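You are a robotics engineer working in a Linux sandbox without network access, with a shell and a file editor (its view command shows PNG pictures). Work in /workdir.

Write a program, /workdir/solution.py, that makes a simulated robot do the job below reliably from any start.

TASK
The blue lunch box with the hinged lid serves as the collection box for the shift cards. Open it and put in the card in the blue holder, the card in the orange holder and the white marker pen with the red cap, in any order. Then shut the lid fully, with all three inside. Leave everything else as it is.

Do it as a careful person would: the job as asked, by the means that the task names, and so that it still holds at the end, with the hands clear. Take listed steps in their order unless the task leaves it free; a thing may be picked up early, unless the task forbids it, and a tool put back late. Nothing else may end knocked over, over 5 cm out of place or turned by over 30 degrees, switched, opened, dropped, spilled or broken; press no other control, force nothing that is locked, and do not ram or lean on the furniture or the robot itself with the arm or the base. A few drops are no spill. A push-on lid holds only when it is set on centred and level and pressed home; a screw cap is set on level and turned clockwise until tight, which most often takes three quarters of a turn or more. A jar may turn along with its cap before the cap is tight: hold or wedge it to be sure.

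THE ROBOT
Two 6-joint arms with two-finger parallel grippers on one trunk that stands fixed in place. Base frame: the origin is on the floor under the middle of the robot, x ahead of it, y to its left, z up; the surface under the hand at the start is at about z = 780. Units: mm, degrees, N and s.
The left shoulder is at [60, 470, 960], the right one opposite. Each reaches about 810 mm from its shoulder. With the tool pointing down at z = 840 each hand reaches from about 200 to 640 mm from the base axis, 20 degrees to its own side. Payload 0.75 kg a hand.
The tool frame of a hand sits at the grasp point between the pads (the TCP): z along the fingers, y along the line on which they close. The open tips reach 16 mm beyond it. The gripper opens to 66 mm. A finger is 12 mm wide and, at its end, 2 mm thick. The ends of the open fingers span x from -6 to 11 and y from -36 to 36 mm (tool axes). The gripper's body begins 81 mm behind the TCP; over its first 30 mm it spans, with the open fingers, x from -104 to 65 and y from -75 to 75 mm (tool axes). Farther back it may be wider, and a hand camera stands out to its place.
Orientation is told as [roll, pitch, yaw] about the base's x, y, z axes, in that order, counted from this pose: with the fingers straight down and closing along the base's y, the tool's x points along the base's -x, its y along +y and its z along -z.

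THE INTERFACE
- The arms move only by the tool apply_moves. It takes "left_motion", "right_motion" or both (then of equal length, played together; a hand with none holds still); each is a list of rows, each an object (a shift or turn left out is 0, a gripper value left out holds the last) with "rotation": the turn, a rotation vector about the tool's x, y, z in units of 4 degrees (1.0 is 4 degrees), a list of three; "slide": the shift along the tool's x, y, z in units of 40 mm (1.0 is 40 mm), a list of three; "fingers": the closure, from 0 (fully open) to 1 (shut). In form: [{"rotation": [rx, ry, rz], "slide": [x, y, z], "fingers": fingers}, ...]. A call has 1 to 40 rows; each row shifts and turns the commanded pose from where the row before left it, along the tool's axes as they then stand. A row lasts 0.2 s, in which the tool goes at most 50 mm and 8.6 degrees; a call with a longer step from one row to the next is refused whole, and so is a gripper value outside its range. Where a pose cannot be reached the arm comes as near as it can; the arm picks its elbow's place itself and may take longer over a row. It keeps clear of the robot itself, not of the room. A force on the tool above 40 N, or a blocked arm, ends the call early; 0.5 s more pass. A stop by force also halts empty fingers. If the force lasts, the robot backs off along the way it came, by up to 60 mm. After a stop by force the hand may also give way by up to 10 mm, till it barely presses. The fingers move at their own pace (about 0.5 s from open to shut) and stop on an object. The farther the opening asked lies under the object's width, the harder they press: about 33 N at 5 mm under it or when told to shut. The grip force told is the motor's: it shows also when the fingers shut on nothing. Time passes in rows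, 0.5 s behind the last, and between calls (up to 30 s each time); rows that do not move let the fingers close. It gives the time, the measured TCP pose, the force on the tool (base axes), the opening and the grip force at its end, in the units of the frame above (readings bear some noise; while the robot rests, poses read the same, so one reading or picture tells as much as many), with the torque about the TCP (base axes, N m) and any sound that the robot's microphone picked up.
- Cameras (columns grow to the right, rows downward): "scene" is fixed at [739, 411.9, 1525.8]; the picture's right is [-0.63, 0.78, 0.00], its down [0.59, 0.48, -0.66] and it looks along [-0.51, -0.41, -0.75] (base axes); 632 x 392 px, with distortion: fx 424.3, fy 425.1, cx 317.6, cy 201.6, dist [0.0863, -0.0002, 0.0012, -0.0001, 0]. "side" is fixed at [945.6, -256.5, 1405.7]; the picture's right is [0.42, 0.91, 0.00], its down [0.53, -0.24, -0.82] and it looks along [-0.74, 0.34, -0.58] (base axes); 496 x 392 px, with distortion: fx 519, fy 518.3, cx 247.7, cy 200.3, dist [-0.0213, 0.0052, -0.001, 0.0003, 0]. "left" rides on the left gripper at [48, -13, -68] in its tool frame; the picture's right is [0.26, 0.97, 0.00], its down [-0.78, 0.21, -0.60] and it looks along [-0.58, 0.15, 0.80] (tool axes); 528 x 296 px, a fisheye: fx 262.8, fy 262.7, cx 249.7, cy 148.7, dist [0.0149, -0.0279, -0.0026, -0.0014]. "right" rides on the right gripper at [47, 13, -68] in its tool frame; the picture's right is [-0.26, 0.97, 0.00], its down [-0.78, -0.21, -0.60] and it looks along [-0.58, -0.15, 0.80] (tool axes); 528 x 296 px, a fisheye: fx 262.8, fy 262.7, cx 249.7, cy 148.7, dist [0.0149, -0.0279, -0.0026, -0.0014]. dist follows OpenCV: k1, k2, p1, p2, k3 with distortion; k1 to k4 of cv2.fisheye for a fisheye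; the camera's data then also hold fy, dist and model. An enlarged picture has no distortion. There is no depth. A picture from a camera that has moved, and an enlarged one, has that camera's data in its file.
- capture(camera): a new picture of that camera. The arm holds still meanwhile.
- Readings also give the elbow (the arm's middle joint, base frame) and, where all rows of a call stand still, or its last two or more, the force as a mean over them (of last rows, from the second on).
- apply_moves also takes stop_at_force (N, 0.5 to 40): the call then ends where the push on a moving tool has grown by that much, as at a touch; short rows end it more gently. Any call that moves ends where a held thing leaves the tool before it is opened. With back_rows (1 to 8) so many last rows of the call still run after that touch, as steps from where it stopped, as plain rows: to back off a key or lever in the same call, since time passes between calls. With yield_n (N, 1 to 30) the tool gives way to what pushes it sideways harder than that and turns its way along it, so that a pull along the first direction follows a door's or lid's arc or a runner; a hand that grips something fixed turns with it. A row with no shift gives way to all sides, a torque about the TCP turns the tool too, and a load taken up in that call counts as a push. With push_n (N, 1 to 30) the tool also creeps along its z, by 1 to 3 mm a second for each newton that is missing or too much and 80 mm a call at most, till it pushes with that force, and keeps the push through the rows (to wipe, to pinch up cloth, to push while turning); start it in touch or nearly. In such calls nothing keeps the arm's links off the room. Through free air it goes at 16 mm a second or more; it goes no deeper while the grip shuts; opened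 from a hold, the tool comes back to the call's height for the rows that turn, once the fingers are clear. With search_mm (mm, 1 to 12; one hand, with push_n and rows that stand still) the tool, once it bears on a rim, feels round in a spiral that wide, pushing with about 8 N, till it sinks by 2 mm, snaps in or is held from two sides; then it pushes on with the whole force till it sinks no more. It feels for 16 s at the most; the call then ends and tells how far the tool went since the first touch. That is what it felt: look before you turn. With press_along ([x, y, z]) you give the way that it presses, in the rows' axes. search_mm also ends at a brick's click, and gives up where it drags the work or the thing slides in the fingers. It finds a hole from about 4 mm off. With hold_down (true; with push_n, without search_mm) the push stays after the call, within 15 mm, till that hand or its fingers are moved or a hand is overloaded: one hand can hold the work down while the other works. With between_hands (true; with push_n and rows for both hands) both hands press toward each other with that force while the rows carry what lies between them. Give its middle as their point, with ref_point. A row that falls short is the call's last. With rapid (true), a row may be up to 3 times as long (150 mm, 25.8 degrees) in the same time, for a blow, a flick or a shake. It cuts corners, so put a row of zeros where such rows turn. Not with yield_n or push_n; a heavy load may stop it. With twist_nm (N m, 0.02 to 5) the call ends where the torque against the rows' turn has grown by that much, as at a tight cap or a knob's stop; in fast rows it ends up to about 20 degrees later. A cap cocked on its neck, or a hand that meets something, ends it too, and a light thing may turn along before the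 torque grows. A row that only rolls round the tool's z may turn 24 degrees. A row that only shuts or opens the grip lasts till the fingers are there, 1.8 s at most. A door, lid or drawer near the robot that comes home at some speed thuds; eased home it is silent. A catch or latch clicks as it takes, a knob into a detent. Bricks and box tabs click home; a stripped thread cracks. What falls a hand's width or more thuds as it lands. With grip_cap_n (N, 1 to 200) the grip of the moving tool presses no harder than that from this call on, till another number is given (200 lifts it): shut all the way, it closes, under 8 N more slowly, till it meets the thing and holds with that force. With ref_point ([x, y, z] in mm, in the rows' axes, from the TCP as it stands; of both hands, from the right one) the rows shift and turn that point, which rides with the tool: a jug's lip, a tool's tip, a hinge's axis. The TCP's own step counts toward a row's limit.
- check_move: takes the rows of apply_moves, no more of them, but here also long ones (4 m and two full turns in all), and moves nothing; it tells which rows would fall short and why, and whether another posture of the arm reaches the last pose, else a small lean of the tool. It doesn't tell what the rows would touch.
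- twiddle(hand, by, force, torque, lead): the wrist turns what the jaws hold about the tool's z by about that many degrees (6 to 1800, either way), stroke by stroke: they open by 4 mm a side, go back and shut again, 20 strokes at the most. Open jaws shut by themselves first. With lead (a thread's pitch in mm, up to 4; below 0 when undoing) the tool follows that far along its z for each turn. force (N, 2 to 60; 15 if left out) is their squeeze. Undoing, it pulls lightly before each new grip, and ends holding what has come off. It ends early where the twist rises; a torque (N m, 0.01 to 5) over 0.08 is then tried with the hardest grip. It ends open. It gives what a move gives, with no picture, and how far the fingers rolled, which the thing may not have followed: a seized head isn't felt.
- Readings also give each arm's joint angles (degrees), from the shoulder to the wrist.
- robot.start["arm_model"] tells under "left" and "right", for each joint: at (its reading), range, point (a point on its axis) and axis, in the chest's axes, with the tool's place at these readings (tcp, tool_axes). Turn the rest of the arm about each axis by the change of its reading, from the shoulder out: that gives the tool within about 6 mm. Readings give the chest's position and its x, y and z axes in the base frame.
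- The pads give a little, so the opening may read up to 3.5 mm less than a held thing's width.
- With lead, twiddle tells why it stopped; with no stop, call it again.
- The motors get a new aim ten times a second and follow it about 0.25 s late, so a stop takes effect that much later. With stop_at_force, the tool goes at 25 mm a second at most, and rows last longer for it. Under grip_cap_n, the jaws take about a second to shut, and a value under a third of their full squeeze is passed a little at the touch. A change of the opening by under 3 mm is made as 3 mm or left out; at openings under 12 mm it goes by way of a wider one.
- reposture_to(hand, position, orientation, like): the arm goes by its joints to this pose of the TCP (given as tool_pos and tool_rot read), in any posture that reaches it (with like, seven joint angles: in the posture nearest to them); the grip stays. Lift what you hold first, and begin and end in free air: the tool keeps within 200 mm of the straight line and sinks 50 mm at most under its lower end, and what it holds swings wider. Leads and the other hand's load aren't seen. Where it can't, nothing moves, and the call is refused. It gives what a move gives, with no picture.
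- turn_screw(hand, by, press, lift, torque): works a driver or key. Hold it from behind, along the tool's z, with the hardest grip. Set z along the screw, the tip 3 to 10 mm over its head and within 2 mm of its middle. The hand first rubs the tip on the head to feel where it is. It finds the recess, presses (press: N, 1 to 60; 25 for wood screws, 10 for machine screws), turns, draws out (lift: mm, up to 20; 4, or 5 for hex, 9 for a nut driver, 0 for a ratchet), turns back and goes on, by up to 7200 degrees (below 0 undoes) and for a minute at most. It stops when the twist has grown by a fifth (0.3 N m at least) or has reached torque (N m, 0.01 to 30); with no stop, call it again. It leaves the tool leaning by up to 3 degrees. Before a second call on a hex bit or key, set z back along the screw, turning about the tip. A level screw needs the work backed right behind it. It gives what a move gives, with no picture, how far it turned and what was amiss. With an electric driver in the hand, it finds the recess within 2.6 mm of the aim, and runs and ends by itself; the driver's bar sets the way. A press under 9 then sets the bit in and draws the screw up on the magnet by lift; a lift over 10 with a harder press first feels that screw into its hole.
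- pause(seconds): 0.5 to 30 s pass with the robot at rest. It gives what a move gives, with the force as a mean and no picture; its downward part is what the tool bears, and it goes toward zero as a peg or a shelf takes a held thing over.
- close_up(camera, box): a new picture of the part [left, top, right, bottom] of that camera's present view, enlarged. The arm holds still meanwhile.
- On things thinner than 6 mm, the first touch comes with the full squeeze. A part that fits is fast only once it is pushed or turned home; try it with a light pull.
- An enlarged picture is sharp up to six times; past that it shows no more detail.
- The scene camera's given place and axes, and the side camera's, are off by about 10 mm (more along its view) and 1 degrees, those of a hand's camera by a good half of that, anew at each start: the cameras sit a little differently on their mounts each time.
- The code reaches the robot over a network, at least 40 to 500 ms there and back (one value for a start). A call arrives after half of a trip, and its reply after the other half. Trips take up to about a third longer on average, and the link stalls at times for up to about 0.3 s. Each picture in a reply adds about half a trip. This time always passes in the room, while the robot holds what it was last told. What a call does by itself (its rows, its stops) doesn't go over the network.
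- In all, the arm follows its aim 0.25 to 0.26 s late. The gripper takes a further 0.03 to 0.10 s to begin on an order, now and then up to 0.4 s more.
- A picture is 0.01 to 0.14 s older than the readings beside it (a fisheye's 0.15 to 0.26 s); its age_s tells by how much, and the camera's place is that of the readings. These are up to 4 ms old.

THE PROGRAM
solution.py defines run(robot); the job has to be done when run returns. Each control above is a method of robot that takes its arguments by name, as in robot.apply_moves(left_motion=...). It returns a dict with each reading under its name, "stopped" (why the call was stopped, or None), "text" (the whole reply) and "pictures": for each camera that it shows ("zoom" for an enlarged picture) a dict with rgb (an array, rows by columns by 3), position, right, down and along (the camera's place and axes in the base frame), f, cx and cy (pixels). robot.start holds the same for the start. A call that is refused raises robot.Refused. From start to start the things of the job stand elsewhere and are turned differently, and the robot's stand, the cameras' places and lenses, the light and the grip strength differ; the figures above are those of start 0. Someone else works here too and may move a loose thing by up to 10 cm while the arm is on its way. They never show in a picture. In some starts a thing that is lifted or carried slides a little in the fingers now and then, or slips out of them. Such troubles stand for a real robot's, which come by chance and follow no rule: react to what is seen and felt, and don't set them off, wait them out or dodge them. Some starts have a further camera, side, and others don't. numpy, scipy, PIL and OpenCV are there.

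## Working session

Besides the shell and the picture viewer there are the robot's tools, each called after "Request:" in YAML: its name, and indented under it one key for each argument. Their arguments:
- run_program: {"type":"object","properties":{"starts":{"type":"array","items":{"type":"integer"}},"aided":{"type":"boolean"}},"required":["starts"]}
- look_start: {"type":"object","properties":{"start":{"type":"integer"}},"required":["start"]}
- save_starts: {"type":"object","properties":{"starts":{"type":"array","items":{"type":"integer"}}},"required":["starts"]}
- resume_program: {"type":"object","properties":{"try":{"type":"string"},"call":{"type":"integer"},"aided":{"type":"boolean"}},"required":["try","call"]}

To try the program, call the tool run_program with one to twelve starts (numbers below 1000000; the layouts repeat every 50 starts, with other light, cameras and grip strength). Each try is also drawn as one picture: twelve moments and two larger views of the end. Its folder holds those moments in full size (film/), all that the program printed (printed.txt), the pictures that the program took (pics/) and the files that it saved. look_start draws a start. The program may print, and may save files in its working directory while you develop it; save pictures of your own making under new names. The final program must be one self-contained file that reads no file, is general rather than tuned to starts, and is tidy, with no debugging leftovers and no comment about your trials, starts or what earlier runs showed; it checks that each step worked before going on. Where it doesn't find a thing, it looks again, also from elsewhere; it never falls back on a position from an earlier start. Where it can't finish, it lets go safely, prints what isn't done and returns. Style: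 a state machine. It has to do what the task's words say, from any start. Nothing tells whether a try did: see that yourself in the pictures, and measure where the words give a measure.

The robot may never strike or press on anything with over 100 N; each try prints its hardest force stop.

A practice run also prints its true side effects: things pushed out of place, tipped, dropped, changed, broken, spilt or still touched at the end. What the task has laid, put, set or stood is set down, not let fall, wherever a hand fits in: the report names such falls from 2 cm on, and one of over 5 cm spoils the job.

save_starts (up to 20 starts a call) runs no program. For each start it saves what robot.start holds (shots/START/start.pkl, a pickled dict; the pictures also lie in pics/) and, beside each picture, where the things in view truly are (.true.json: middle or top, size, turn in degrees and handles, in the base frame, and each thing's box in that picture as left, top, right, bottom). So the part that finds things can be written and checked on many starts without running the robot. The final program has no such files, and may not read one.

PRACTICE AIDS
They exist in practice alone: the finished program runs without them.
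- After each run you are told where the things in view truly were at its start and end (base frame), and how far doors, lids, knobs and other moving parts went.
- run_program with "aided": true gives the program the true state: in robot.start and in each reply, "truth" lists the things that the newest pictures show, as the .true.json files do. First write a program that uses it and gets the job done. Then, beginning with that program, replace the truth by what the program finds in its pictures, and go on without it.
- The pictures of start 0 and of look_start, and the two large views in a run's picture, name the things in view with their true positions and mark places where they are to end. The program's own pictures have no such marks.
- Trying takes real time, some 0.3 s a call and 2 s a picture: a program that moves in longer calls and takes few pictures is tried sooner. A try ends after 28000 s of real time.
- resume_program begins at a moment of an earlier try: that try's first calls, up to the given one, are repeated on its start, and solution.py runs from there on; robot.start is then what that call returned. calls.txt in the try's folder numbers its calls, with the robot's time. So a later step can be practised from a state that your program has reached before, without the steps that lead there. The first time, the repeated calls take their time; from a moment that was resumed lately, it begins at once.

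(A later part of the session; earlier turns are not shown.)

```bash
cd /workdir; cat src/p5_plans.py
```

```text
# ---------------------------------------------------------------- planning

EASY, FEASIBLE = 0.8, 3.0
CARRY_HEIGHT, CROSSING_HEIGHT = 44.0, BOX_RIM + 11

# A grip is (tilt about the closing axis, shift along the thing, roll about its length).
Handling = namedtuple('Handling', 'opening press grips')
CARD = Handling(OPEN_WIDTH, 2.5, cuboid(np.arange(-30, 31, 10), (-22, 0, 22), (0,)))
PEN = Handling(35.0, 0.8, cuboid(np.arange(-45, 46, 15), (0,), np.arange(-30, 31, 10)))
HANDLING = {'blue card': CARD, 'orange card': CARD, 'pen': PEN}

# How to take a thing from its place to a spot, which is either in the box or on the bench.
Fetch = namedtuple('Fetch', 'cost name hand place grip spot into_box')
# A run of tool poses, planned for the thing `name` at `place`; the second one is the last in free air.
Stroke = namedtuple('Stroke', 'cost name hand place width positions axes')
Lookout = namedtuple('Lookout', 'cost hand position axes')


def cheapest(plans):
    return min(plans, key=lambda plan: plan.cost)


def argmin(costs):
    return np.unravel_index(costs.argmin(), costs.shape)


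def flips(place):
    return place + np.array([[0, 0, 0], [0, 0, 180]])


def grip_poses(name, places, grips, level=0.0):
    """Tool poses, by place and grip, with the lowest fingertip corner at a level over the bench."""
    places, grips = np.reshape(places, (-1, 1, 3)), np.reshape(grips, (-1, 3))
    heading = turn(2, places[..., 2])
    axes = heading @ (turn(0, grips[:, 2]) @ turn(1, grips[:, 0]) @ DOWN)
    tips = cuboid((-5.1, 5.1), np.array([-0.5, 0.5]) * SIZE[name][1], (0,))
    rise = -(tips @ axes[..., 2, :, None]).min((-1, -2)) + np.reshape(level, (-1, 1))
    middle = places * [1, 1, 0] + TABLE * Z + heading[..., 0] * grips[:, 1:2]
    return middle + rise[..., None] * Z - axes @ TIP, axes


def grip_pose(name, place, level, grip):
    position, axes = grip_poses(name, place, grip, level)
    return position[0, 0], axes[0, 0]


def item_points(name, places, level=0.0):
    length, width, height = SIZE[name]
    corners = cuboid(np.linspace(-length / 2, length / 2, 5), (-width / 2, width / 2), (0, height))
    places = np.reshape(places, (-1, 1, 3))
    return corners @ turn(2, -places[:, 0, 2]) + places * [1, 1, 0] + (TABLE + np.reshape(level, (-1, 1, 1))) * Z


def bench_costs(hand, name, places, grips, blocks):
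    """The cost, by place and grip, of taking a thing from the bench or of setting it down there."""
    position, axes = grip_poses(name, places, grips)
    fingers = finger_points(HANDLING[name].opening)
    costs = np.max([pose_cost(hand, position + height * Z, axes, blocks, fingers) for height in (0, 30, 60)], axis=0)
    return costs + np.square(grips / [70, 70, 45]).sum(1)


def landing_costs(name, places, grips, view):
    """The cost, by place and grip, of what lies where the open fingers come down."""
    position, axes = grip_poses(name, places, grips)
    spots = cuboid((-5, 4, 13), np.outer((1, -1), HANDLING[name].opening / 2 + np.array([1, 6, 11])).ravel(), (16,))
    points = (position[..., None, :] + spots @ np.swapaxes(axes, -1, -2)) * [1, 1, 0] + (TABLE + 4) * Z
    return 1.5 * (view.shows('white', points) + view.shows('red', points)).mean(-1)


def box_costs(scene, hand, name, grips):
    """Places in the open box, the level of what lies there, and the cost by place and grip."""
    inner = cuboid((-10, 0, 8, 16, 24), (-45, -22, 0, 22, 45), np.arange(0, 360, 15))
    places = np.column_stack([on_table(scene.box, inner * [1, 1, 0])[:, :2], inner[:, 2] + scene.box[2]])
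    walls = wall_block(scene.box)
    fit = walls.cost(item_points(name, places, BOX_FLOOR))
    inner, places, fit = inner[fit < 1], places[fit < 1], fit[fit < 1]
    levels = np.full(len(places), BOX_FLOOR)
    for other, place in scene.stowed.items():
        levels += SIZE[other][2] * (norm(inner[:, :2] - place[:2]) < 78)
    position, axes = grip_poses(name, places, grips, levels)
    blocks = scene.fixtures(hand) + [walls, lid_block(scene.box, LID_OPEN)]
    fingers = finger_points(min(HANDLING[name].opening, SIZE[name][1] + 14))
    costs = np.max([pose_cost(hand, position + height * Z, axes, blocks, fingers) for height in (0, 60)], axis=0)
    return places, levels, costs + (fit + 0.01 * (levels - BOX_FLOOR))[:, None]


def free_spots(scene, loading, name):
    """Places on the bench for a thing that are clear of all else, now and while the box is loaded."""
    spots = cuboid(np.arange(240, 660, 30), np.arange(-240, 360, 30), np.arange(0, 360, 30))
    obstacles = cKDTree(np.vstack([scene.obstacles([name]), footprint('box', loading.box)]))
    gaps, _ = obstacles.query(item_points(name, spots)[:, ::2], distance_upper_bound=30)
    return spots[gaps.min(1) > 28]


def pick_costs(scene, hand, name, view):
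    """The cost of taking a loose thing, by flip and grip; a close view also favours its hand's present turn."""
    places, grips = flips(scene.loose[name]), HANDLING[name].grips
    costs = bench_costs(hand, name, places, grips, scene.blocks(hand))
    if view is not None:
        _, axes = grip_poses(name, places, grips)
        change = norm(to_rotvec((axes @ view.tool_axes.T).reshape(-1, 3, 3))).reshape(costs.shape)
        costs += landing_costs(name, places, grips, view) + np.minimum(change / 50, 0.5)
    return costs


def swing_cost(first, second):
    """The cost of a long way between two sets of joint angles."""
    return np.maximum(np.abs(first - second).sum(-1) - 120, 0) / 450


def plan_fetch(loading, name, hands=HANDS, view=None):
    """The best way to take a loose thing straight into the open box."""
    plans, grips, places = [Fetch(HOPELESS, name, *[None] * 5)], HANDLING[name].grips, flips(loading.loose[name])
    for hand in hands:
        picks = pick_costs(loading, hand, name, view)
        usable = np.argsort(picks.min(0))[:25]
        if picks.min() < HOPELESS:
            spots, levels, costs = box_costs(loading, hand, name, grips[usable])
            first, second = (inverse(hand, *grip_poses(name, where, grips[usable])) for where in (places, spots))
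            costs = picks[:, None, usable] + costs + swing_cost(first[:, None], second)
            flip, spot, grip = argmin(costs)
            plans.append(Fetch(costs.min(), name, hand, places[flip], grips[usable[grip]], spots[spot], True))
    return cheapest(plans)


def onward_costs(loading, name, places):
    """The cost of taking a thing from each of these places into the open box."""
    grips = HANDLING[name].grips
    grips = grips[~grips[:, 1:].any(1)]
    both = np.vstack([places, places + [0, 0, 180]])
    costs = [bench_costs(hand, name, both, grips, loading.blocks(hand)) + box_costs(loading, hand, name, grips)[2].min(0)
             for hand in HANDS]
    return np.min(costs, axis=(0, 2)).reshape(2, -1).min(0)


def plan_relay(scene, loading, name, hands=HANDS, view=None):
    """The best way to move a loose thing to a spot from which it can go into the box."""
    plans, grips, places = [Fetch(HOPELESS, name, *[None] * 5)], HANDLING[name].grips, flips(scene.loose[name])
    spots = free_spots(scene, loading, name)
    if len(spots):
        onward = onward_costs(loading, name, spots) + norm(spots[:, :2] - places[0, :2]) / 2000 + 0.5 * scene.fall_cost(spots)
        best = np.argsort(onward)[:400]
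        spots, onward = spots[best], onward[best]
        for hand in hands:
            picks = pick_costs(scene, hand, name, view)
            usable = np.argsort(picks.min(0))[:12]
            first, second = (inverse(hand, *grip_poses(name, where, grips[usable])) for where in (places, spots))
            costs = bench_costs(hand, name, spots, grips[usable], scene.blocks(hand)) + onward[:, None]
            costs = picks[:, None, usable] + costs + swing_cost(first[:, None], second)
            flip, spot, grip = argmin(costs)
            plans.append(Fetch(costs.min(), name, hand, places[flip], grips[usable[grip]], spots[spot], False))
    return cheapest(plans)


def plan_transport(scene, arm, positions, axes, costs):
    """A level way over bare bench to one of these poses: its cost, the number of that pose, and the way's poses."""
    start = arm.position * [1, 1, 0] + positions * Z
    asides = np.vstack([np.zeros(3)] + [turn(2, np.arange(0, 360, 45)) @ X * length for length in (60, 130, 210)])
    start, via, end = np.broadcast_arrays(start[:, None], (start + positions)[:, None] / 2 + asides, positions[:, None])
    tracks = np.concatenate([np.linspace(start, via, 9, axis=2), np.linspace(via, end, 9, axis=2)[:, :, 1:]], axis=2)
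    spins = to_rotvec(axes @ arm.axes.T)[:, 2:]
    spins = np.hstack([spins, spins - np.copysign(360, spins)])
    turns = turn(2, spins[..., None] * np.linspace(-1, 0, 17)) @ axes[:, None, None]
    poses = tracks[:, :, None], turns[:, None]
    steps = pose_cost(arm.hand, *poses, scene.blocks(arm.hand), arm.points(), margin=3) + scene.fall_cost(poses[0])
    jumps = np.abs(np.diff(inverse(arm.hand, *poses), axis=3)).max((3, 4))
    lengths = norm(np.diff(tracks, axis=2)).sum(-1)[..., None] + np.abs(spins)[:, None]
    totals = 0.5 * steps.max(-1) + steps.mean(-1) + penalty(jumps, 20, 40) + lengths / 700 + np.reshape(costs, (-1, 1, 1))
    goal, aside, spin = argmin(totals)
    return totals.min(), goal, tracks[goal, aside], turns[goal, spin]


def plan_crossings(scene, arm, name, grip):
    """The best ways over the rim: their costs, the gates beside the box where they start, their places and levels."""
    places, levels, costs = box_costs(scene, arm.hand, name, grip[None])
    costs = costs[:, 0] + swing_cost(arm.joints, inverse(arm.hand, *grip_poses(name, places, grip))[:, 0])
    best = np.argsort(costs)[:80]
    places, levels, costs = places[best], levels[best], costs[best]
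    ways, reach = turn(2, scene.box[2] + np.arange(-90, 91, 45)) @ X, np.arange(20, 300, 10)
    corners = item_points(name, places)[:, None, None] + reach[:, None, None] * ways[:, None, None]
    lengths = reach[within(scene.box, HALF['box'] + 14, corners).any(-1).sum(-1)]
    positions, axes = grip_poses(name, places, grip, CROSSING_HEIGHT)
    gates = positions + lengths[..., None] * ways
    blocks = scene.fixtures(arm.hand) + [lid_block(scene.box, LID_OPEN)]
    steps = pose_cost(arm.hand, np.linspace(gates, positions, 4), axes, blocks, arm.points())
    costs = costs[:, None] + steps.max(0) + scene.fall_cost(gates) + lengths / 120 + norm(gates - arm.position) / 700
    order = np.argsort(costs, axis=0)[:4]
    row, way = order.ravel(), np.tile(np.arange(len(ways)), len(order))
    return costs[row, way], gates[row, way], axes[row, 0], places[row], levels[row]


# Where a finger can bear on the lid, in tool axes: a point at the tip, the way back from it, and the normal.
FLANKS = [((9.3, 0, 16), (0.198, 0, -1), (1, 0, 0.198)), ((-0.9, 0, 16), (-0.331, 0, -1), (-1, 0, 0.331))]
PADS = [((4.2, 33 * side, 16), (0, 0.083 * side, -1), (0, -side, -0.083)) for side in (1, -1)]
PAD_EDGES = [((flank[0][0], *pad[0][1:]), (flank[1][0], *pad[1][1:]), 0.77 * unit(np.array(flank[2])) + 0.64 * np.array(pad[2]))
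             for flank in FLANKS for pad in PADS]
SKEWS = np.arange(-60, 61, 10)


def lip_poses(box, face, angles, slopes, skews, alongs, overlaps, gaps):
    """Tool poses that lay a face of a finger under the lip of the turning lid; the arguments broadcast.

    The face rises by its slope away from the hinge and lies a gap from the lip's axis. The finger
    leans along the lip by its skew, and its tip lies an overlap below the lip.
    """
    def frame(normal, back):
        return np.stack(np.broadcast_arrays(normal, back, np.cross(normal, back)), -1)

    tip, back, normal = np.array(face, float)
    up, inward = turn(1, -slopes) @ X, turn(1, -slopes) @ Z
    skews, alongs, overlaps, gaps = (np.asarray(values)[..., None] for values in (np.radians(skews), alongs, overlaps, gaps))
    rise = np.cos(skews) * up + np.sin(skews) * Y
    axes = frame(inward, rise) @ frame(unit(normal), unit(back)).T
    lip = HINGE + turn(1, -angles) @ (LIP - HINGE) + alongs * Y
    return on_table(box, lip - gaps * inward - overlaps * rise / np.cos(skews) - axes @ tip), turn(2, box[2]) @ axes


def blend(starts, ends, shares):
    """Slopes and skews along strokes."""
    return [starts[:, [column]] + (ends - starts)[:, [column]] * shares for column in (0, 1)]


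class Opening:
    """The shut fingers lift the lid by its lip, on a sloping flank, until it falls open.

    A start is (slope, skew, place along the lip); an end is (slope, skew, the lid's last angle).
    """
    faces, width, first_steps = FLANKS, 0.0, 6
    starts = cuboid((70,), SKEWS, (-18, 0, 18))
    ends = cuboid((35, 50, 70, 95), SKEWS, (88,))

    @staticmethod
    def poses(box, face, starts, ends):
        angles = np.array([0, 0, 0, 0, 5, 12, 20, 30, 40, 50, 60, 70, 80, 88, 88.0])
        overlaps = np.array([-25, 12] + [20] * 12 + [-10])
        gaps = LIP_RADIUS + np.array([25, 20, 8] + [-5] * 11 + [15])
        slopes, skews = blend(starts, ends, ramp(angles, 15, 75))
        return angles, *lip_poses(box, face, angles, slopes, skews, starts[:, 2:], overlaps, gaps)

    @staticmethod
    def preference(starts, ends):
        return (starts[:, 1] / 100) ** 2 + np.abs(starts[:, 2]) / 200 + norm((ends - starts)[:, :2]) / 250

    @staticmethod
    def idle_parts(face):
        return PALM


class Hooking(Opening):
    """The same with the edge of one open finger, which reaches round to a lip that faces away."""
    faces, width = PAD_EDGES, OPEN_WIDTH
    starts = cuboid((72,), np.arange(-60, 61, 5), (-20, 0, 20))

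    @staticmethod
    def preference(starts, ends):
        return 0.2 + Opening.preference(starts, ends)

    @staticmethod
    def idle_parts(face):
        fingers = finger_points(OPEN_WIDTH)
        return np.vstack([PALM, fingers[fingers[:, 1] * face[0][1] < 0]])


class Shutting(Opening):
    """The open fingers stand astride the lid's edge: the rear one tips it over, the front one lets it down."""
    faces, width, first_steps = PADS, OPEN_WIDTH, 3
    starts = cuboid((35, 45, 55, 70, 85, 100, 115), SKEWS[1:-1], (-66, -33, 0, 33, 66))
    ends = np.array([(slope, skew, last) for slope, last in ((55, 6), (70, 15), (85, 28), (100, 42)) for skew in SKEWS[1:-1]])

    @staticmethod
    def poses(box, face, starts, ends):
        pushing = np.tile([112, 112, 105, 96, 87, 78, 70.0], (len(starts), 1))
        angles = np.hstack([pushing, np.linspace(50, ends[:, 2], 5, axis=1), ends[:, 2:]])
        slopes, skews = blend(starts, ends, ramp(angles, 80, 45))
        edge = turn(1, slopes - angles) @ ([66.5, 0, 63.5] - LIP)
        overlaps, gaps = 26 - edge[..., 0], OPEN_WIDTH + 4 - np.maximum(edge[..., 2], LIP_RADIUS)
        overlaps[:, 0] -= 62
        overlaps[:, 7:], gaps[:, 7:] = [24, 22, 19, 16, 14, -22], LIP_RADIUS + np.array([0, 0, 0, 0, 0, 16])
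        return np.minimum(angles, LID_OPEN), *lip_poses(box, face, angles, slopes, skews, starts[:, 2:], overlaps, gaps)

    @staticmethod
    def preference(starts, ends):
        steep = (np.maximum(75 - starts[:, 0], 0) / 45) ** 2
        return steep + (starts[:, 1] / 90) ** 2 + np.abs(starts[:, 2]) / 400 + norm((ends - starts)[:, :2]) / 250 + ends[:, 2] / 50


def stroke_costs(scene, box, hand, kind, face, starts, ends, steps):
    """The cost and the poses of some strokes at the lid, over their first steps."""
    angles, positions, axes = kind.poses(box, face, starts, ends)
    angles, positions, axes = np.broadcast_to(angles, positions.shape[:2])[:, :steps], positions[:, :steps], axes[:, :steps]
    costs = pose_cost(hand, positions, axes, scene.fixtures(hand), finger_points(kind.width))
    idle = positions[..., None, :] + kind.idle_parts(face) @ np.swapaxes(axes, -1, -2)
    by_shut_lid = on_table(box, (in_place(box, idle) - HINGE) @ turn(1, -angles) + HINGE)
    costs += body_block(box).cost(idle) + lid_block(box, 0, (15, 3)).cost(by_shut_lid)
    return costs.max(-1) + kind.preference(starts, ends), positions, axes


def plan_lid(scene, box, kinds):
    """The best stroke of these kinds at the lid: the best starts are tried with every end."""
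    plans = [Stroke(HOPELESS, 'box', None, box, None, None, None)]
    for hand, kind in itertools.product(HANDS, kinds):
        for face in kind.faces:
            costs = stroke_costs(scene, box, hand, kind, face, kind.starts, kind.starts * [1, 1, 0], kind.first_steps)[0]
            if costs.min() < cheapest(plans).cost:
                best = kind.starts[np.argsort(costs)[:8]]
                starts, ends = np.repeat(best, len(kind.ends), axis=0), np.tile(kind.ends, (len(best), 1))
                costs, positions, axes = stroke_costs(scene, box, hand, kind, face, starts, ends, None)
                best = costs.argmin()
                plans.append(Stroke(costs[best], 'box', hand, box, kind.width, positions[best], axes[best]))
    return cheapest(plans)


DRAG_DEPTH, DRAG_LOSS = 7.0, 11.0


def plan_fingertips(scene, name, spots, shifts, depth, costs):
    """The best stroke that presses the shut fingertips on a spot of a thing and draws it along by a shift.

    Spots, shifts and their costs broadcast.
    """
    place, fingers = (scene.box, NO_POINTS) if name == 'box' else (scene.loose[name], finger_points(0))
    shifts = shifts * (1 + DRAG_LOSS / np.maximum(norm(shifts), 1))[..., None]
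    heights, shares = np.array([45, 14, -depth, -depth, 45]), np.array([0, 0, 0, 1, 1])
    tracks = on_table(place, spots)[..., None, :] + np.outer(heights, Z) + shares[:, None] * shifts[..., None, :]
    slopes = [(18, 18), (32, 32), (32, 10), (40, 40), (40, 15)]
    turns = [(0, 0, 0)] + [(heading, *slope) for heading in range(0, 360, 30) for slope in slopes]
    heading, first, last, spin = np.array([(*option, spin) for option in turns for spin in range(0, 360, 45)]).T[..., None]
    axes = turn(2, heading) @ turn(1, first + shares * (last - first)) @ turn(2, spin) @ DOWN
    positions = tracks.reshape(-1, 1, 5, 3) - (axes @ TIP - 5 * np.abs(axes[..., 2, :1]) * Z)
    plans = []
    for hand in HANDS:
        totals = pose_cost(hand, positions, axes, scene.blocks(hand), fingers).max(-1)
        totals += ((first / 70) ** 2 + (first - last) / 100).T + np.reshape(costs, (-1, 1))
        track, lean = argmin(totals)
        plans.append(Stroke(totals[track, lean], name, hand, place, 0.0, positions[track, lean], axes[lean]))
    return cheapest(plans)


def clear_shifts(name, place, obstacles, lengths):
    """Those shifts of a thing that meet none of the obstacles."""
    shifts = np.vstack([turn(2, np.arange(0, 360, 22.5)) @ X * length for length in lengths])
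    near = obstacles[within(place, HALF[name] + max(lengths) + 10, obstacles) & ~within(place, HALF[name] + 6, obstacles)]
    hits = within(place, HALF[name] + 6, near - np.linspace(0.25 * shifts, shifts, 4)[:, :, None])
    return shifts[~hits.any((0, 2))]


def plan_card_drag(scene, loading, name):
    """The best way to slide a card to where it can be gripped, or else nearer to an arm."""
    shifts = clear_shifts(name, scene.loose[name], scene.obstacles([name]), (35, 70, 105, 140))
    if not len(shifts):
        return Stroke(HOPELESS, name, None, None, None, None, None)
    places = scene.loose[name] + shifts
    both = np.vstack([places, places + [0, 0, 180]])
    picks = np.min([bench_costs(hand, name, both, CARD.grips, scene.blocks(hand)) for hand in HANDS], axis=(0, 2))
    reach = np.min([norm((places - shoulder(hand))[:, :2]) for hand in HANDS], axis=0)
    nearer = 4 + np.maximum(reach - 520, 0) / 60
    costs = np.min([onward_costs(loading, name, places), picks.reshape(2, -1).min(0) + 1, nearer], axis=0) + norm(shifts) / 400
    best = np.argsort(costs)[:12]
    spots = SIZE[name][2] * Z + 11 * unit(shifts[best]) @ turn(2, scene.loose[name][2])
    return plan_fingertips(scene, name, spots, shifts[best], DRAG_DEPTH, costs[best])


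def plan_berth(scene):
    """Where the box should stand to be loaded: where it is, unless its lid is much easier to work nearby."""
    def lid_cost(box):
        opening = plan_lid(scene, box, (Opening, Hooking)).cost
        return opening if opening >= HOPELESS else opening + plan_lid(scene, box, (Shutting,)).cost

    best, berth = lid_cost(scene.box), scene.box
    for shift in clear_shifts('box', scene.box, scene.covered, (28, 50, 75, 100, 125)):
        box = scene.box + shift
        crowded = sum(within(box, HALF['box'] + 35, footprint(*loose)).any() for loose in scene.loose.items())
        effort = 1.5 + norm(shift) / 150 + 0.3 * crowded
        if effort < best and (cost := effort + lid_cost(box)) < best:
            best, berth = cost, box
    return berth


def plan_look(scene, arm, points, position, turns, heights, share):
    """A pose over a work position from which the hand camera shows a share of these points.

    `turns` are the tool axes to choose from, the first of them being preferred.
    """
    offsets = cuboid(np.arange(-120, 121, 20), np.arange(-120, 121, 20), heights)
    positions, turns = (position + offsets)[:, None], np.reshape(turns, (-1, 3, 3))
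    camera = arm.unobstructed()
    seen = sample(camera.seen, camera.project((points - positions[..., None, :]) @ turns))
    if scene.lid_open:
        seen *= ~lid_block(scene.box, LID_OPEN).hides((positions + turns @ camera.position)[..., None, :], points)
    costs = 8 * np.maximum(share - seen.mean(-1), 0) ** 2 + norm(offsets)[:, None] / 300 + norm(to_rotvec(turns @ turns[0].T)) / 80
    costs += pose_cost(arm.hand, positions, turns, scene.blocks(arm.hand), arm.points(), margin=6)
    row, column = argmin(costs)
    return Lookout(costs[row, column], arm.hand, positions[row, 0], turns[column])


def plan_route(scene, arm, position, axes):
    """Joint angles at the corners of a clear and low route from the arm's present pose to another."""
    hand = arm.hand
    ends, turns = np.array([arm.position, position]), np.array([arm.axes, axes])
    asides = np.vstack([np.zeros(3)] + [turn(2, np.arange(0, 360, 45)) @ X * length for length in (70, 150)])
    vias = np.repeat(ends[None, None] + asides[:, None, None], 8, axis=1)
    levels = np.concatenate([[0], ends[:, 2].max() + np.array([0, 25, 55, 90, 130, 175, 225])])
    vias[..., 2] = np.maximum(vias[..., 2], levels[:, None])
    vias = vias.reshape(-1, 2, 3)
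    first, last = inverse(hand, ends, turns)
    corners = np.stack(np.broadcast_arrays(first, *np.swapaxes(inverse(hand, vias, turns), 0, 1), last), 1)
    joints = np.concatenate([np.linspace(corners[:, leg], corners[:, leg + 1], count, axis=1)
                             for leg, count in enumerate((6, 20, 6))], 1)
    positions, turns = forward(hand, joints)[:2]
    blocks = (scene.blocks(hand) if scene.box is not None else scene.fixtures(hand))
    blocks.append(Block((0, 0, 0), (0, 1500), (-900, 900), (-50, CLUTTER - 12), (12, 0)))
    costs = pose_cost(hand, positions, turns, blocks, arm.points(), margin=12)
    if arm.load is not None:
        costs += scene.fall_cost(positions)
    lengths = norm(np.diff(positions, axis=1))
    height = positions[..., 2].max(1) / (1000 if arm.load is None else 150)
    return corners[np.argmin(costs.max(1) + 3 * costs.mean(1) + lengths.sum(1) / 2000 + height)]
```

```bash
cd /workdir; cat src/p6_arm.py; cat dev/debug.py; cat src/p4_room.py
```

```text
# ---------------------------------------------------------------- moving an arm

class Setback(Exception):
    """A step didn't work out."""


def joint_play(hand, joints):
    """How far a joint's command must lead it: a part for the arm's weight, and one for friction."""
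    _, axes, elbow, wrist = forward(hand, joints)
    outward = unit((wrist - shoulder(hand)) * [1, 1, 0])
    ahead, aside = axes[:, 2] @ outward, axes[:, 2] @ np.cross(Z, outward) * SIDE[hand]
    at_elbow = (wrist - elbow) @ outward / 300 + ahead / 4
    at_shoulder = (elbow - shoulder(hand)) @ outward / 300 + at_elbow
    weight = np.array([0, -0.92 * at_shoulder, -0.28 * at_elbow, -0.6 * aside, -0.48 * ahead, 0])
    return weight, np.array([0.19, 0.37 + 0.52 * abs(at_shoulder), 0.57 * abs(at_elbow), 0.14, 0.26, 0.22])


def axes_of(reading):
    return Rotation.from_euler('xyz', reading, degrees=True).as_matrix() @ DOWN


class Arm:
    """One arm with its hand camera.

    The true tool is turned by `twist` (in tool axes) and stands `lift` higher than the motors tell;
    the camera measures both. `position` and `axes` are the true ones.
    """

    def __init__(self, robot, hand):
        self.robot, self.hand = robot, hand
        self.twist, self.lift = np.eye(3), 0.0
        self.bias = np.zeros((2, 6))
        self.command = None
        self.load = None
        self.mount = None
        self.clicked = False
        self.read(robot.start)
        self.calibrate(robot.start['pictures'][hand])

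    def read(self, reply):
        self.reply = reply
        self.told = np.array(reply[self.hand + '_tool_pos']), axes_of(reply[self.hand + '_tool_rot'])
        self.joints = inverse(self.hand, *self.told)
        self.width = reply[self.hand + '_width']
        self.clicked |= 'click' in (reply.get('text') or '')

    @property
    def position(self):
        return self.told[0] + self.lift * Z

    @property
    def axes(self):
        return self.told[1] @ self.twist

    def joints_for(self, positions, axes):
        return inverse(self.hand, positions - self.lift * Z, axes @ self.twist.T).clip(JOINT_LOW + 1, JOINT_HIGH - 0.5)

    def points(self):
        """Points of the fingers and of what they hold, in tool axes."""
        return np.vstack([finger_points(self.width), NO_POINTS if self.load is None else self.load])

    def synchronise(self):
        """Tells the arm its present pose outright, so that the relative rows have a known start."""
        self.command = self.joints + joint_play(self.hand, self.joints)[0]
        position, axes = forward(self.hand, self.command)[:2]
        self.read(self.robot.reposture_to(
            hand=self.hand, position=position.tolist(), like=list(self.reply[self.hand + '_joint angles']),
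            orientation=Rotation.from_matrix(axes @ DOWN).as_euler('xyz', degrees=True).tolist()))

    def send(self, rows):
        self.read(self.robot.apply_moves(**{self.hand + '_motion': rows}))
        if self.reply['stopped']:
            self.command = None
            raise Setback(f'the {self.hand} arm stopped: {self.reply["stopped"]}')

    def follow(self, path, touching=False):
        """Moves through a list of joint angles, one a row, allowing for sag and friction."""
        if self.command is None:
            self.synchronise()
        commands, before = [self.command], self.joints
        way = np.zeros(6)
        for joints in path:
            weight, friction = joint_play(self.hand, joints)
            moving = np.abs(joints - before) > 0.02
            way = np.where(moving, np.sign(joints - before), way)
            low, high = weight + np.outer((-1, 1), friction) + self.bias
            command = joints + np.where(moving, np.where(way > 0, high, low), np.clip(commands[-1] - before, low, high))
            change = np.abs(command - commands[-1])
            commands += list(steps_to(commands[-1], command, max(change.sum() / 8.4, change[:3].sum() / 3.4)))
            before = joints
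        positions, axes = forward(self.hand, np.array(commands + commands[-1:]))[:2]
        rows = [{'rotation': (to_rotvec(axes[row].T @ axes[row + 1]) / 4).tolist(),
                 'slide': ((positions[row + 1] - positions[row]) @ axes[row] / 40).tolist()} for row in range(len(axes) - 1)]
        for first in range(0, len(rows), 40):
            self.send(rows[first:first + 40])
        self.command = commands[-1]
        position, axes = forward(self.hand, path[-1])[:2]
        if norm(position - self.told[0]) > 20 + 8 * touching or norm(to_rotvec(axes.T @ self.told[1])) > 7 + 5 * touching:
            self.command = None
            raise Setback(f'the {self.hand} arm fell short')
        if not touching:
            self.bias = (self.bias + 0.5 * (path[-1] - self.joints) * [way < 0, way > 0]).clip(-0.6, 0.6)

    def route(self, corners):
        """Moves from corner to corner by the joints."""
        path = [self.joints]
        for corner in corners[1:]:
            goal = self.joints_for(*forward(self.hand, corner)[:2])
            change = np.abs(goal - path[-1])
            path += list(steps_to(path[-1], goal, max(change.sum() / 7.5, change[:3].sum() / 3))) + [goal]
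        self.follow(path[1:])

    def line(self, positions, axes=None, step=10.0, touching=False):
        """Moves in straight lines through one pose or several, at most `step` mm a row (one value, or one a pose)."""
        positions = np.reshape(positions, (-1, 3))
        turns = np.broadcast_to(self.axes if axes is None else axes, (len(positions), 3, 3))
        start, start_axes, path = self.position, self.axes, []
        for end, end_axes, length in zip(positions, turns, np.broadcast_to(step, len(positions))):
            change = to_rotvec(end_axes @ start_axes.T)
            shares = steps_to(0, 1, max(norm(end - start) / length, norm(change) / max(4, length / 4)))[:, None]
            path += list(self.joints_for(start + shares * (end - start), from_rotvec(shares * change) @ start_axes))
            start, start_axes = end, end_axes
        self.follow(path, touching)

    def settle(self, position, axes):
        """Goes to a pose in free air and trims what error is left."""
        for _ in range(3):
            self.line(position, axes)
            if norm(self.position - position) < 1.6:
                break

    def touch_down(self, position, axes, press):
        """Goes down until the fingers bear on something near this position, then leaves only a light push."""
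        for depth in (5, 10, 14):
            self.line(position - depth * Z, axes, step=5, touching=True)
            error = self.position[2] - position[2]
            if error + depth > 3.2:
                break
        if error > 11:
            raise Setback('the fingers came down on something')
        self.lift -= error
        self.line(position - press * Z, axes, touching=True)

    def grip(self, width):
        if abs(width - self.width) > 2:
            self.send([{'fingers': 1 - width / OPEN_WIDTH}])

    def calibrate(self, picture):
        """Measures the camera's place on the hand from a picture of the open fingers."""
        view = View(picture)
        view.move(self.told[1].T, self.told[0], -self.told[0])
        support = calibrate_mount(view)
        if self.mount is None or support > self.mount.support:
            self.mount, view.support = view, support

    def masked(self, view):
        """A view in tool axes, with the fingers and what they hold hidden."""
        view.position, view.axes, view.seen = self.mount.position, self.mount.axes, np.ones_like(view.seen)
        view.hide(finger_parts(self.width) + ([] if self.load is None else [self.load]))
        view.pivot = np.zeros(3)
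        return view

    def unobstructed(self):
        """What the camera can see, in tool axes, less a border."""
        view = self.masked(copy.copy(self.mount))
        view.seen = cv2.erode(view.seen, np.ones((15, 15)), borderValue=0)
        return view

    def look(self):
        self.read(self.robot.pause(seconds=0.5))
        picture = self.robot.capture(camera=self.hand)['pictures'][self.hand]
        if self.mount.support < 0.85 and self.width > OPEN_WIDTH - 1:
            self.calibrate(picture)
        view = self.masked(View(picture))
        view.move(self.axes, np.zeros(3), self.position)
        view.doubt, view.tool_axes = (2.5, 4.0), self.axes
        return view

    def correct(self, view, rotation, lift):
        """Takes over what a fit has shown about the hand's true pose, and corrects its view as well."""
        self.twist = self.told[1].T @ rotation @ self.axes
        self.lift += lift
        view.move(rotation, view.pivot, lift * Z)


# ======== debug wrapper
import pickle, time, os
np.set_printoptions(precision=1, suppress=True, linewidth=200)
LOG = open('log.txt', 'w'); TR = {}; T0 = time.time(); NPIC = [0]
def log(*a):
    print(*a, file=LOG, flush=True)
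def note_truth(r):
    cards = []
    for t in r.get('truth', []) or []:
        if 'lid' in t['name'] and 'pivot' in t:
            u = -np.cross(t['axis'], Z); c = np.array(t['pivot']) + 71 * u
            TR['box'] = np.array([c[0], c[1], np.degrees(np.arctan2(u[1], u[0]))]); TR['lid'] = t['now']
        if t['name'] == 'shift card holder': cards.append(np.array([*t['centre'][:2], t['yaw'], t['centre'][2] - TABLE]))
        if t['name'] == 'marker pen': TR['pen'] = np.array([*t['centre'][:2], t['yaw'], t['centre'][2] - TABLE])
        if 'plunger' in t['name']: TR['gauge'] = np.array([*t['centre'][:2], 0])
    if cards: TR['cards'] = cards
def terr(name, place):
    if name == 'box':
        if 'box' not in TR: return ''
        e = place - TR['box']; e[2] = wrap(e[2]); return e
    c = [TR['pen']] if name == 'pen' and 'pen' in TR else TR.get('cards', []) if name != 'pen' else []
    if not c: return ''
    t = min(c, key=lambda t: norm(t[:2] - place[:2])); e = place - t[:3]; e[2] = wrap(e[2], 180); return e
class Spy:
    def __init__(s, r): s.r = r; s.start = r.start; s.Refused = r.Refused; note_truth(r.start); s.n = 0
    def __getattr__(s, k):
        def f(**a):
            r = getattr(s.r, k)(**a); note_truth(r); s.n += 1
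            h = [l for l in (r.get('text') or '').split('\n') if 'heard' in l]
            if h: log('   call', s.n, h, 'lid', TR.get('lid'))
            if r.get('stopped'): log('   call', s.n, 'STOPPED', r['stopped'])
            return r
        return f
def wrapf(owner, name, after):
    old = getattr(owner, name) if not isinstance(owner, dict) else owner[name]
    def new(*a, **k):
        r = old(*a, **k); after(r, *a, **k); return r
    new.__name__ = name
    if isinstance(owner, dict): owner[name] = new
    else: setattr(owner, name, new)
SHN = {id(v): k for k, v in {**ITEMS, **{k + ' back': v for k, v in BACKS.items()}, 'blue card vivid': BACKS_IN_BOX['blue card'], 'shut': SHUT_BOX, 'open': OPEN_BOX}.items()}
def after_find(f, view, shape, centre, radius, yaws=None):
    n = SHN.get(id(shape), '?'); cam = 'H' if view.fisheye else 'F%d' % view.rgb.shape[1]
    log('     find', cam, n, radius, None if f is None else ('sc %.2f sup %.2f' % (f.score, f.support), f.place, 'err', terr('box' if n in ('shut', 'open') else n, f.place), 'x', f.x[3:]).__repr__().replace('array', '').replace("'", ''))
wrapf(globals(), 'find', after_find)
wrapf(globals(), 'front_evidence', lambda r, f: log('     front %.2f' % r, f.place))
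def after_search(r, view, shape, centre, radius, yaws=None, surround='table', cell=3):
    if surround != 'table': log('     inside %.2f' % r[0], r[1], terr(SHN.get(id(shape)), r[1]))
wrapf(globals(), 'search', after_search)
wrapf(globals(), 'find_gauge', lambda r, v: log('     gauge %.2f' % r[0], r[1], TR.get('gauge')))
wrapf(globals(), 'plan_look', lambda r, sc, arm, pts, pos, *a: log('     lookout', r.hand, '%.1f' % r.cost, r.position - pos))
wrapf(globals(), 'plan_lid', lambda r, sc, box, k: log('     plan_lid', k[0].__name__, r.hand, '%.1f' % r.cost, r.width) if box is sc.box else 0)
DUMP = []
_look = Arm.look
def look2(arm):
    v = _look(arm); v.dump = dict(rgb=v.rgb, position=v.position.copy(), axes=v.axes.copy(), pivot=v.pivot.copy(), seen=v.seen.astype(bool), focal=v.focal, centre=v.centre, dist=v.distortion, hand=arm.hand, told=arm.told, twist=arm.twist, lift=arm.lift, truth=copy.deepcopy(TR), load=arm.load is not None, width=arm.width); arm.last = v.dump
    return v
Arm.look = look2
_sb = Job.sight_box
def sight_box2(j, arm, *a):
    prior = j.scene.box.copy(); f = _sb(j, arm, *a); DUMP.append(dict(arm.last, kind='open' if j.scene.lid_open else 'shut', prior=prior, place=None if f is None else f.place, twist2=arm.twist, lift2=arm.lift))
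    log('    sight box', None if f is None else ('sup %.2f' % f.support, 'err', terr('box', f.place), 'dev', f.deviation).__repr__().replace('array', '').replace("'", ''), 'twist', to_rotvec(arm.twist), 'lift %.1f' % arm.lift); return f
Job.sight_box = sight_box2
def after_item(r, j, arm, name, *a):
    DUMP.append(dict(arm.last, kind=name, place=j.scene.loose[name], err=terr(name, j.scene.loose[name]), twist2=arm.twist, lift2=arm.lift))
    log('    sight', name, 'twist', to_rotvec(arm.twist), 'lift %.1f' % arm.lift)
wrapf(Job, 'sight_item', after_item)
def after_moved(r, j):
    arm = j.arms[j.plan.hand]; name = j.plan.name; note = ''
    if arm.load is not None:
        c = arm.position + arm.axes @ arm.load.mean(0); ts = [TR['pen']] if name == 'pen' and 'pen' in TR else TR.get('cards', [])
        if ts:
            t = min(ts, key=lambda t: norm(t[:2] - c[:2])); note = ('true-believed', np.array([t[0], t[1], t[3] + TABLE]) - c, 'underside', t[3] - SIZE[name][2] / 2, 'pick lift %.1f box lift %.1f' % (j.pick_lift, arm.lift), 'box off', terr('box', j.scene.box + j.error_at_box[2]))
    log('    GATE moved', r, *note)
wrapf(Job, 'box_has_moved', after_moved)
wrapf(Job, 'pick', lambda r, j: setattr(j, 'pick_lift', j.arms[j.plan.hand].lift))
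wrapf(globals(), 'plan_transport', lambda r, sc, arm, p, a, c: log('     transport %.1f of %.1f' % (r[0], np.ravel(c)[r[1] if np.size(c) > 1 else 0]), 'len %.0f' % norm(np.diff(r[2], axis=0)).sum(), 'spin %.0f' % (16 * to_rotvec(r[3][1] @ r[3][0].T)[2])))
wrapf(Arm, 'touch_down', lambda r, arm, *a: log('    touched: lift %.1f' % arm.lift))
wrapf(Job, 'play', lambda r, j, st, pl, *a: log('    played', st.name, 'reached', r, 'lid', TR.get('lid'), 'box', TR.get('box')))
def after_line(r, arm, positions, axes=None, step=10, touching=False):
    if touching: log('     line', arm.hand, 'off', arm.position - np.reshape(positions, (-1, 3))[-1], 'F', arm.reply[arm.hand + '_wrist_force'], 'w', arm.width)
wrapf(Arm, 'line', after_line)
wrapf(Arm, 'grip', lambda r, arm, w: log('     grip', w, arm.width) if w == 0 else 0)
def state_wrap(name):
    old = getattr(Job, name)
    def new(j):
        p = j.plan
        extra = (p.name, p.hand, '%.1f' % p.cost, getattr(p, 'grip', ''), getattr(p, 'into_box', '')) if name in ('pick', 'drag', 'stow', 'set_down') else ()
        log('[%d %.0fs]' % (j.robot.n, time.time() - T0), name, *extra)
        try: r = old(j)
        except Exception as e:
            log('   EXC', repr(e)); raise
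        if name in ('survey', 'find_box'):
            sc = j.scene; log('    =', 'open' if sc.lid_open else 'shut', TR.get('lid'), 'box', sc.box, terr('box', sc.box), 'home', j.home, 'front %.2f' % j.front, {n[:1]: p.round().tolist() for n, p in sc.loose.items()}, list(sc.stowed))
        if name == 'choose' and j.berth is not None and norm(j.berth - j.scene.box) > 5: log('    berth', j.berth - j.scene.box)
        return r
    new.__name__ = name; setattr(Job, name, new)
for n in 'find_box survey search choose drag open_lid aim pick set_down stow shut_lid press_lid recover finish'.split(): state_wrap(n)
def run(robot):
    j = Job(Spy(robot)); j.run(); pickle.dump(DUMP, open('dump.pkl', 'wb')); print({k: v for k, v in j.counts.items() if k not in ('survey', 'choose', 'find_box', 'finish')}, '%.0fs' % (time.time() - T0))


# ---------------------------------------------------------------- the room, and what a pose costs in it

HOPELESS = 50.0
CLUTTER = 25.0
PARK = {hand: np.array([170.0, 260.0 * SIDE[hand], 1060.0]) for hand in HANDS}
PALM = np.vstack([cuboid((-30, 36), np.linspace(-75, 75, 7), (-68, -96)),
                  cuboid((-104, -67), (-25, 25), (-85, -130)),
                  cuboid((65,), (-35, 0, 35), (-68, -92))])
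NO_POINTS = np.zeros((0, 3))
BENCH, BENCH_RADIUS = np.array([480.0, 40.0]), 460


def finger_points(width):
    return np.vstack([finger_corners(side, width, back) for side in (1, -1) for back in (0, 14, 28, 42, 58)])


def within(place, half, points):
    return (np.abs(in_place(place, points)[..., :2]) < half).all(-1)


def footprint(name, place):
    return on_table(place, cuboid(*np.linspace(-HALF[name], HALF[name], 15).T, (0,)))


def penalty(value, good, bad):
    """0 where a value is good, 1 where it is bad, and rising steeply beyond."""
    return np.maximum((value - good) / (bad - good), 0) ** 3


class Block:
    """An obstacle: a cuboid with rounded upright edges or, if hollow, the wall around such a cuboid.

    `gaps` holds a good and a bad distance from it.
    """

    def __init__(self, place, xs, ys, zs, gaps, corner=0.0, lid_angle=0.0, hollow=False):
        self.centre = on_table(place, with_lid(np.mean([xs, ys, zs], axis=1), lid_angle)).astype(np.float32)
        self.axes = (turn(2, place[2]) @ turn(1, -lid_angle)).astype(np.float32)
        self.half = np.ptp([xs, ys, zs], axis=1) / 2
        self.gaps, self.corner, self.hollow = gaps, corner, hollow

    def cost(self, points, radii=0.0):
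        x, y, z = (np.abs((points - self.centre) @ axis) - float(half) for axis, half in zip(self.axes.T, self.half))
        side = self.outside(x + self.corner, y + self.corner) - self.corner
        gap = self.outside(-side if self.hollow else side, z)
        return penalty((gap - radii).min(-1), *self.gaps)

    def hides(self, eyes, points):
        """Whether the lines of sight cross this block, taken as a flat plate."""
        eyes, points = (eyes - self.centre) @ self.axes, (points - self.centre) @ self.axes
        share = eyes[..., 2] / (eyes[..., 2] - points[..., 2] + 1e-6)
        crossing = eyes + share[..., None] * (points - eyes)
        return (share > 0) & (share < 1) & (np.abs(crossing[..., :2]) < self.half[:2] + 15).all(-1)

    @staticmethod
    def outside(a, b):
        """The signed distance from the quadrant a <= 0, b <= 0."""
        return np.sqrt(np.maximum(a, 0) ** 2 + np.maximum(b, 0) ** 2) + np.minimum(np.maximum(a, b), 0)


def body_block(box, gaps=(14, 2)):
    return Block(box, (-70, 70), (-105, 105), (-50, BOX_RIM), gaps, corner=25)


def wall_block(box):
    return Block(box, (-62, 62), (-98, 98), (-50, BOX_RIM), (16, 1), corner=24, hollow=True)


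def lid_block(box, angle, gaps=(20, 4)):
    return Block(box, (-70, 73), (-105, 105), (44, BOX_TOP), gaps, corner=25, lid_angle=angle)


def posture_cost(joints):
    slack = np.minimum(joints - JOINT_LOW, JOINT_HIGH - joints)
    limits = penalty(slack, np.array([10, 5, 44, 12, 12, 12]), np.array([2, 0.5, 23, 3, 3, 3])).sum(-1)
    return np.where(slack.min(-1) < 0, HOPELESS, limits + penalty(joints[..., 4], 30, 12))


def pose_cost(hand, position, axes, blocks, points, margin=0.0):
    """How awkward or tight each of many poses is: 0 is easy, 1 is barely possible.

    `points` are those of the fingers and of what they hold, in tool axes.
    """
    size = np.broadcast_shapes(position.shape[:-1], axes.shape[:-2])
    position, axes = np.broadcast_to(position, size + (3,)).reshape(-1, 3), np.broadcast_to(axes, size + (3, 3)).reshape(-1, 3, 3)
    joints = inverse(hand, position, axes)
    cost = posture_cost(joints)
    local = np.vstack([PALM, points])
    radii = np.concatenate([np.zeros(len(local)), np.full(9, 36)]).astype(np.float32) + np.float32(margin)
    reachable = np.flatnonzero(cost < 8)
    for rows in np.array_split(reachable, len(reachable) // 2000 + 1):
        _, _, elbow, wrist = forward(hand, joints[rows])
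        links = [np.linspace(position[rows] - 125 * axes[rows, :, 2], wrist, 3, axis=1), np.linspace(wrist, elbow, 7, axis=1)[:, 1:]]
        body = np.concatenate([position[rows, None] + local @ np.swapaxes(axes[rows], 1, 2), *links], 1).astype(np.float32)
        cost[rows] += penalty(body[:, :len(PALM), 2].min(1) - TABLE, CLUTTER + 12, CLUTTER - 4)
        cost[rows] += sum(block.cost(body, radii) for block in blocks)
    cost[cost >= 8] = HOPELESS
    return cost.reshape(size)


class Scene:
    """What is known of the bench. Places are (x, y, yaw)."""

    def __init__(self):
        self.box = None
        self.lid_open = False
        self.gauge = None
        self.loose = {}
        self.stowed = {}
        self.covered, self.depths = NO_POINTS, None

    def loading(self, box):
        """The same scene with the box standing open at a given place."""
        scene = copy.copy(self)
        scene.box, scene.lid_open = box, True
        return scene

    def fixtures(self, hand):
        """The robot's own plate, the parked other hand and the height gauge."""
        blocks = [Block((0, 0, 0), (-300, 188), (-620, 620), (-100, 55), (20, 3)),
                  Block(PARK[hand] * [1, -1, 0], (-90, 110), (-200, 200) + SIDE[hand] * np.array([-115, -115]), (255, 620), (40, 5))]
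        if self.gauge is not None:
            blocks += [Block(self.gauge, (-90, 90), (-135, 75), (-50, 31), (18, 0)),
                       Block(self.gauge, (-42, 42), (-110, 36), (150, 315), (50, 15)),
                       Block(self.gauge, (-15, 15), (-110, 10), (0, 150), (45, 12))]
        return blocks

    def blocks(self, hand):
        return self.fixtures(hand) + [body_block(self.box), lid_block(self.box, LID_OPEN * self.lid_open)]

    def box_shape(self):
        return OPEN_BOX if self.lid_open else SHUT_BOX

    def map_bench(self, views):
        """Notes the points where no view shows bare bench, other than at the box and the loose things."""
        grid = plane_grid(BENCH, BENCH_RADIUS, 5, 0)
        masks = [cv2.medianBlur(np.uint8(view.shows('table', grid) < 0.4), 3) for view in views]
        covered = np.all([cv2.dilate(mask, np.ones((3, 3))) for mask in masks], axis=0)
        covered &= ~within(self.box, HALF['box'] + 30, grid)
        for name, place in self.loose.items():
            covered &= ~within(place, HALF[name] + 18, grid)
        self.covered = grid[covered]
        outer, inner = (5 * cv2.distanceTransform(np.uint8(mask), cv2.DIST_L2, 3) for mask in (~covered, covered))
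        self.depths = outer - inner

    def fall_cost(self, points):
        """How bad it is to lose a thing over these points: the nearer to clutter or the bench's edge, the worse."""
        cells = (points[..., :2] - BENCH + BENCH_RADIUS) / 5
        return penalty(sample(self.depths, cells.reshape(-1, cells.shape[-2], 2)).reshape(cells.shape[:-1]), 70, -10)

    def obstacles(self, but=()):
        """Points of all that lies on the bench, but for some named things."""
        places = {name: place for name, place in {**self.loose, 'box': self.box}.items() if name not in but}
        return np.vstack([self.covered] + [footprint(name, place) for name, place in places.items()])
```

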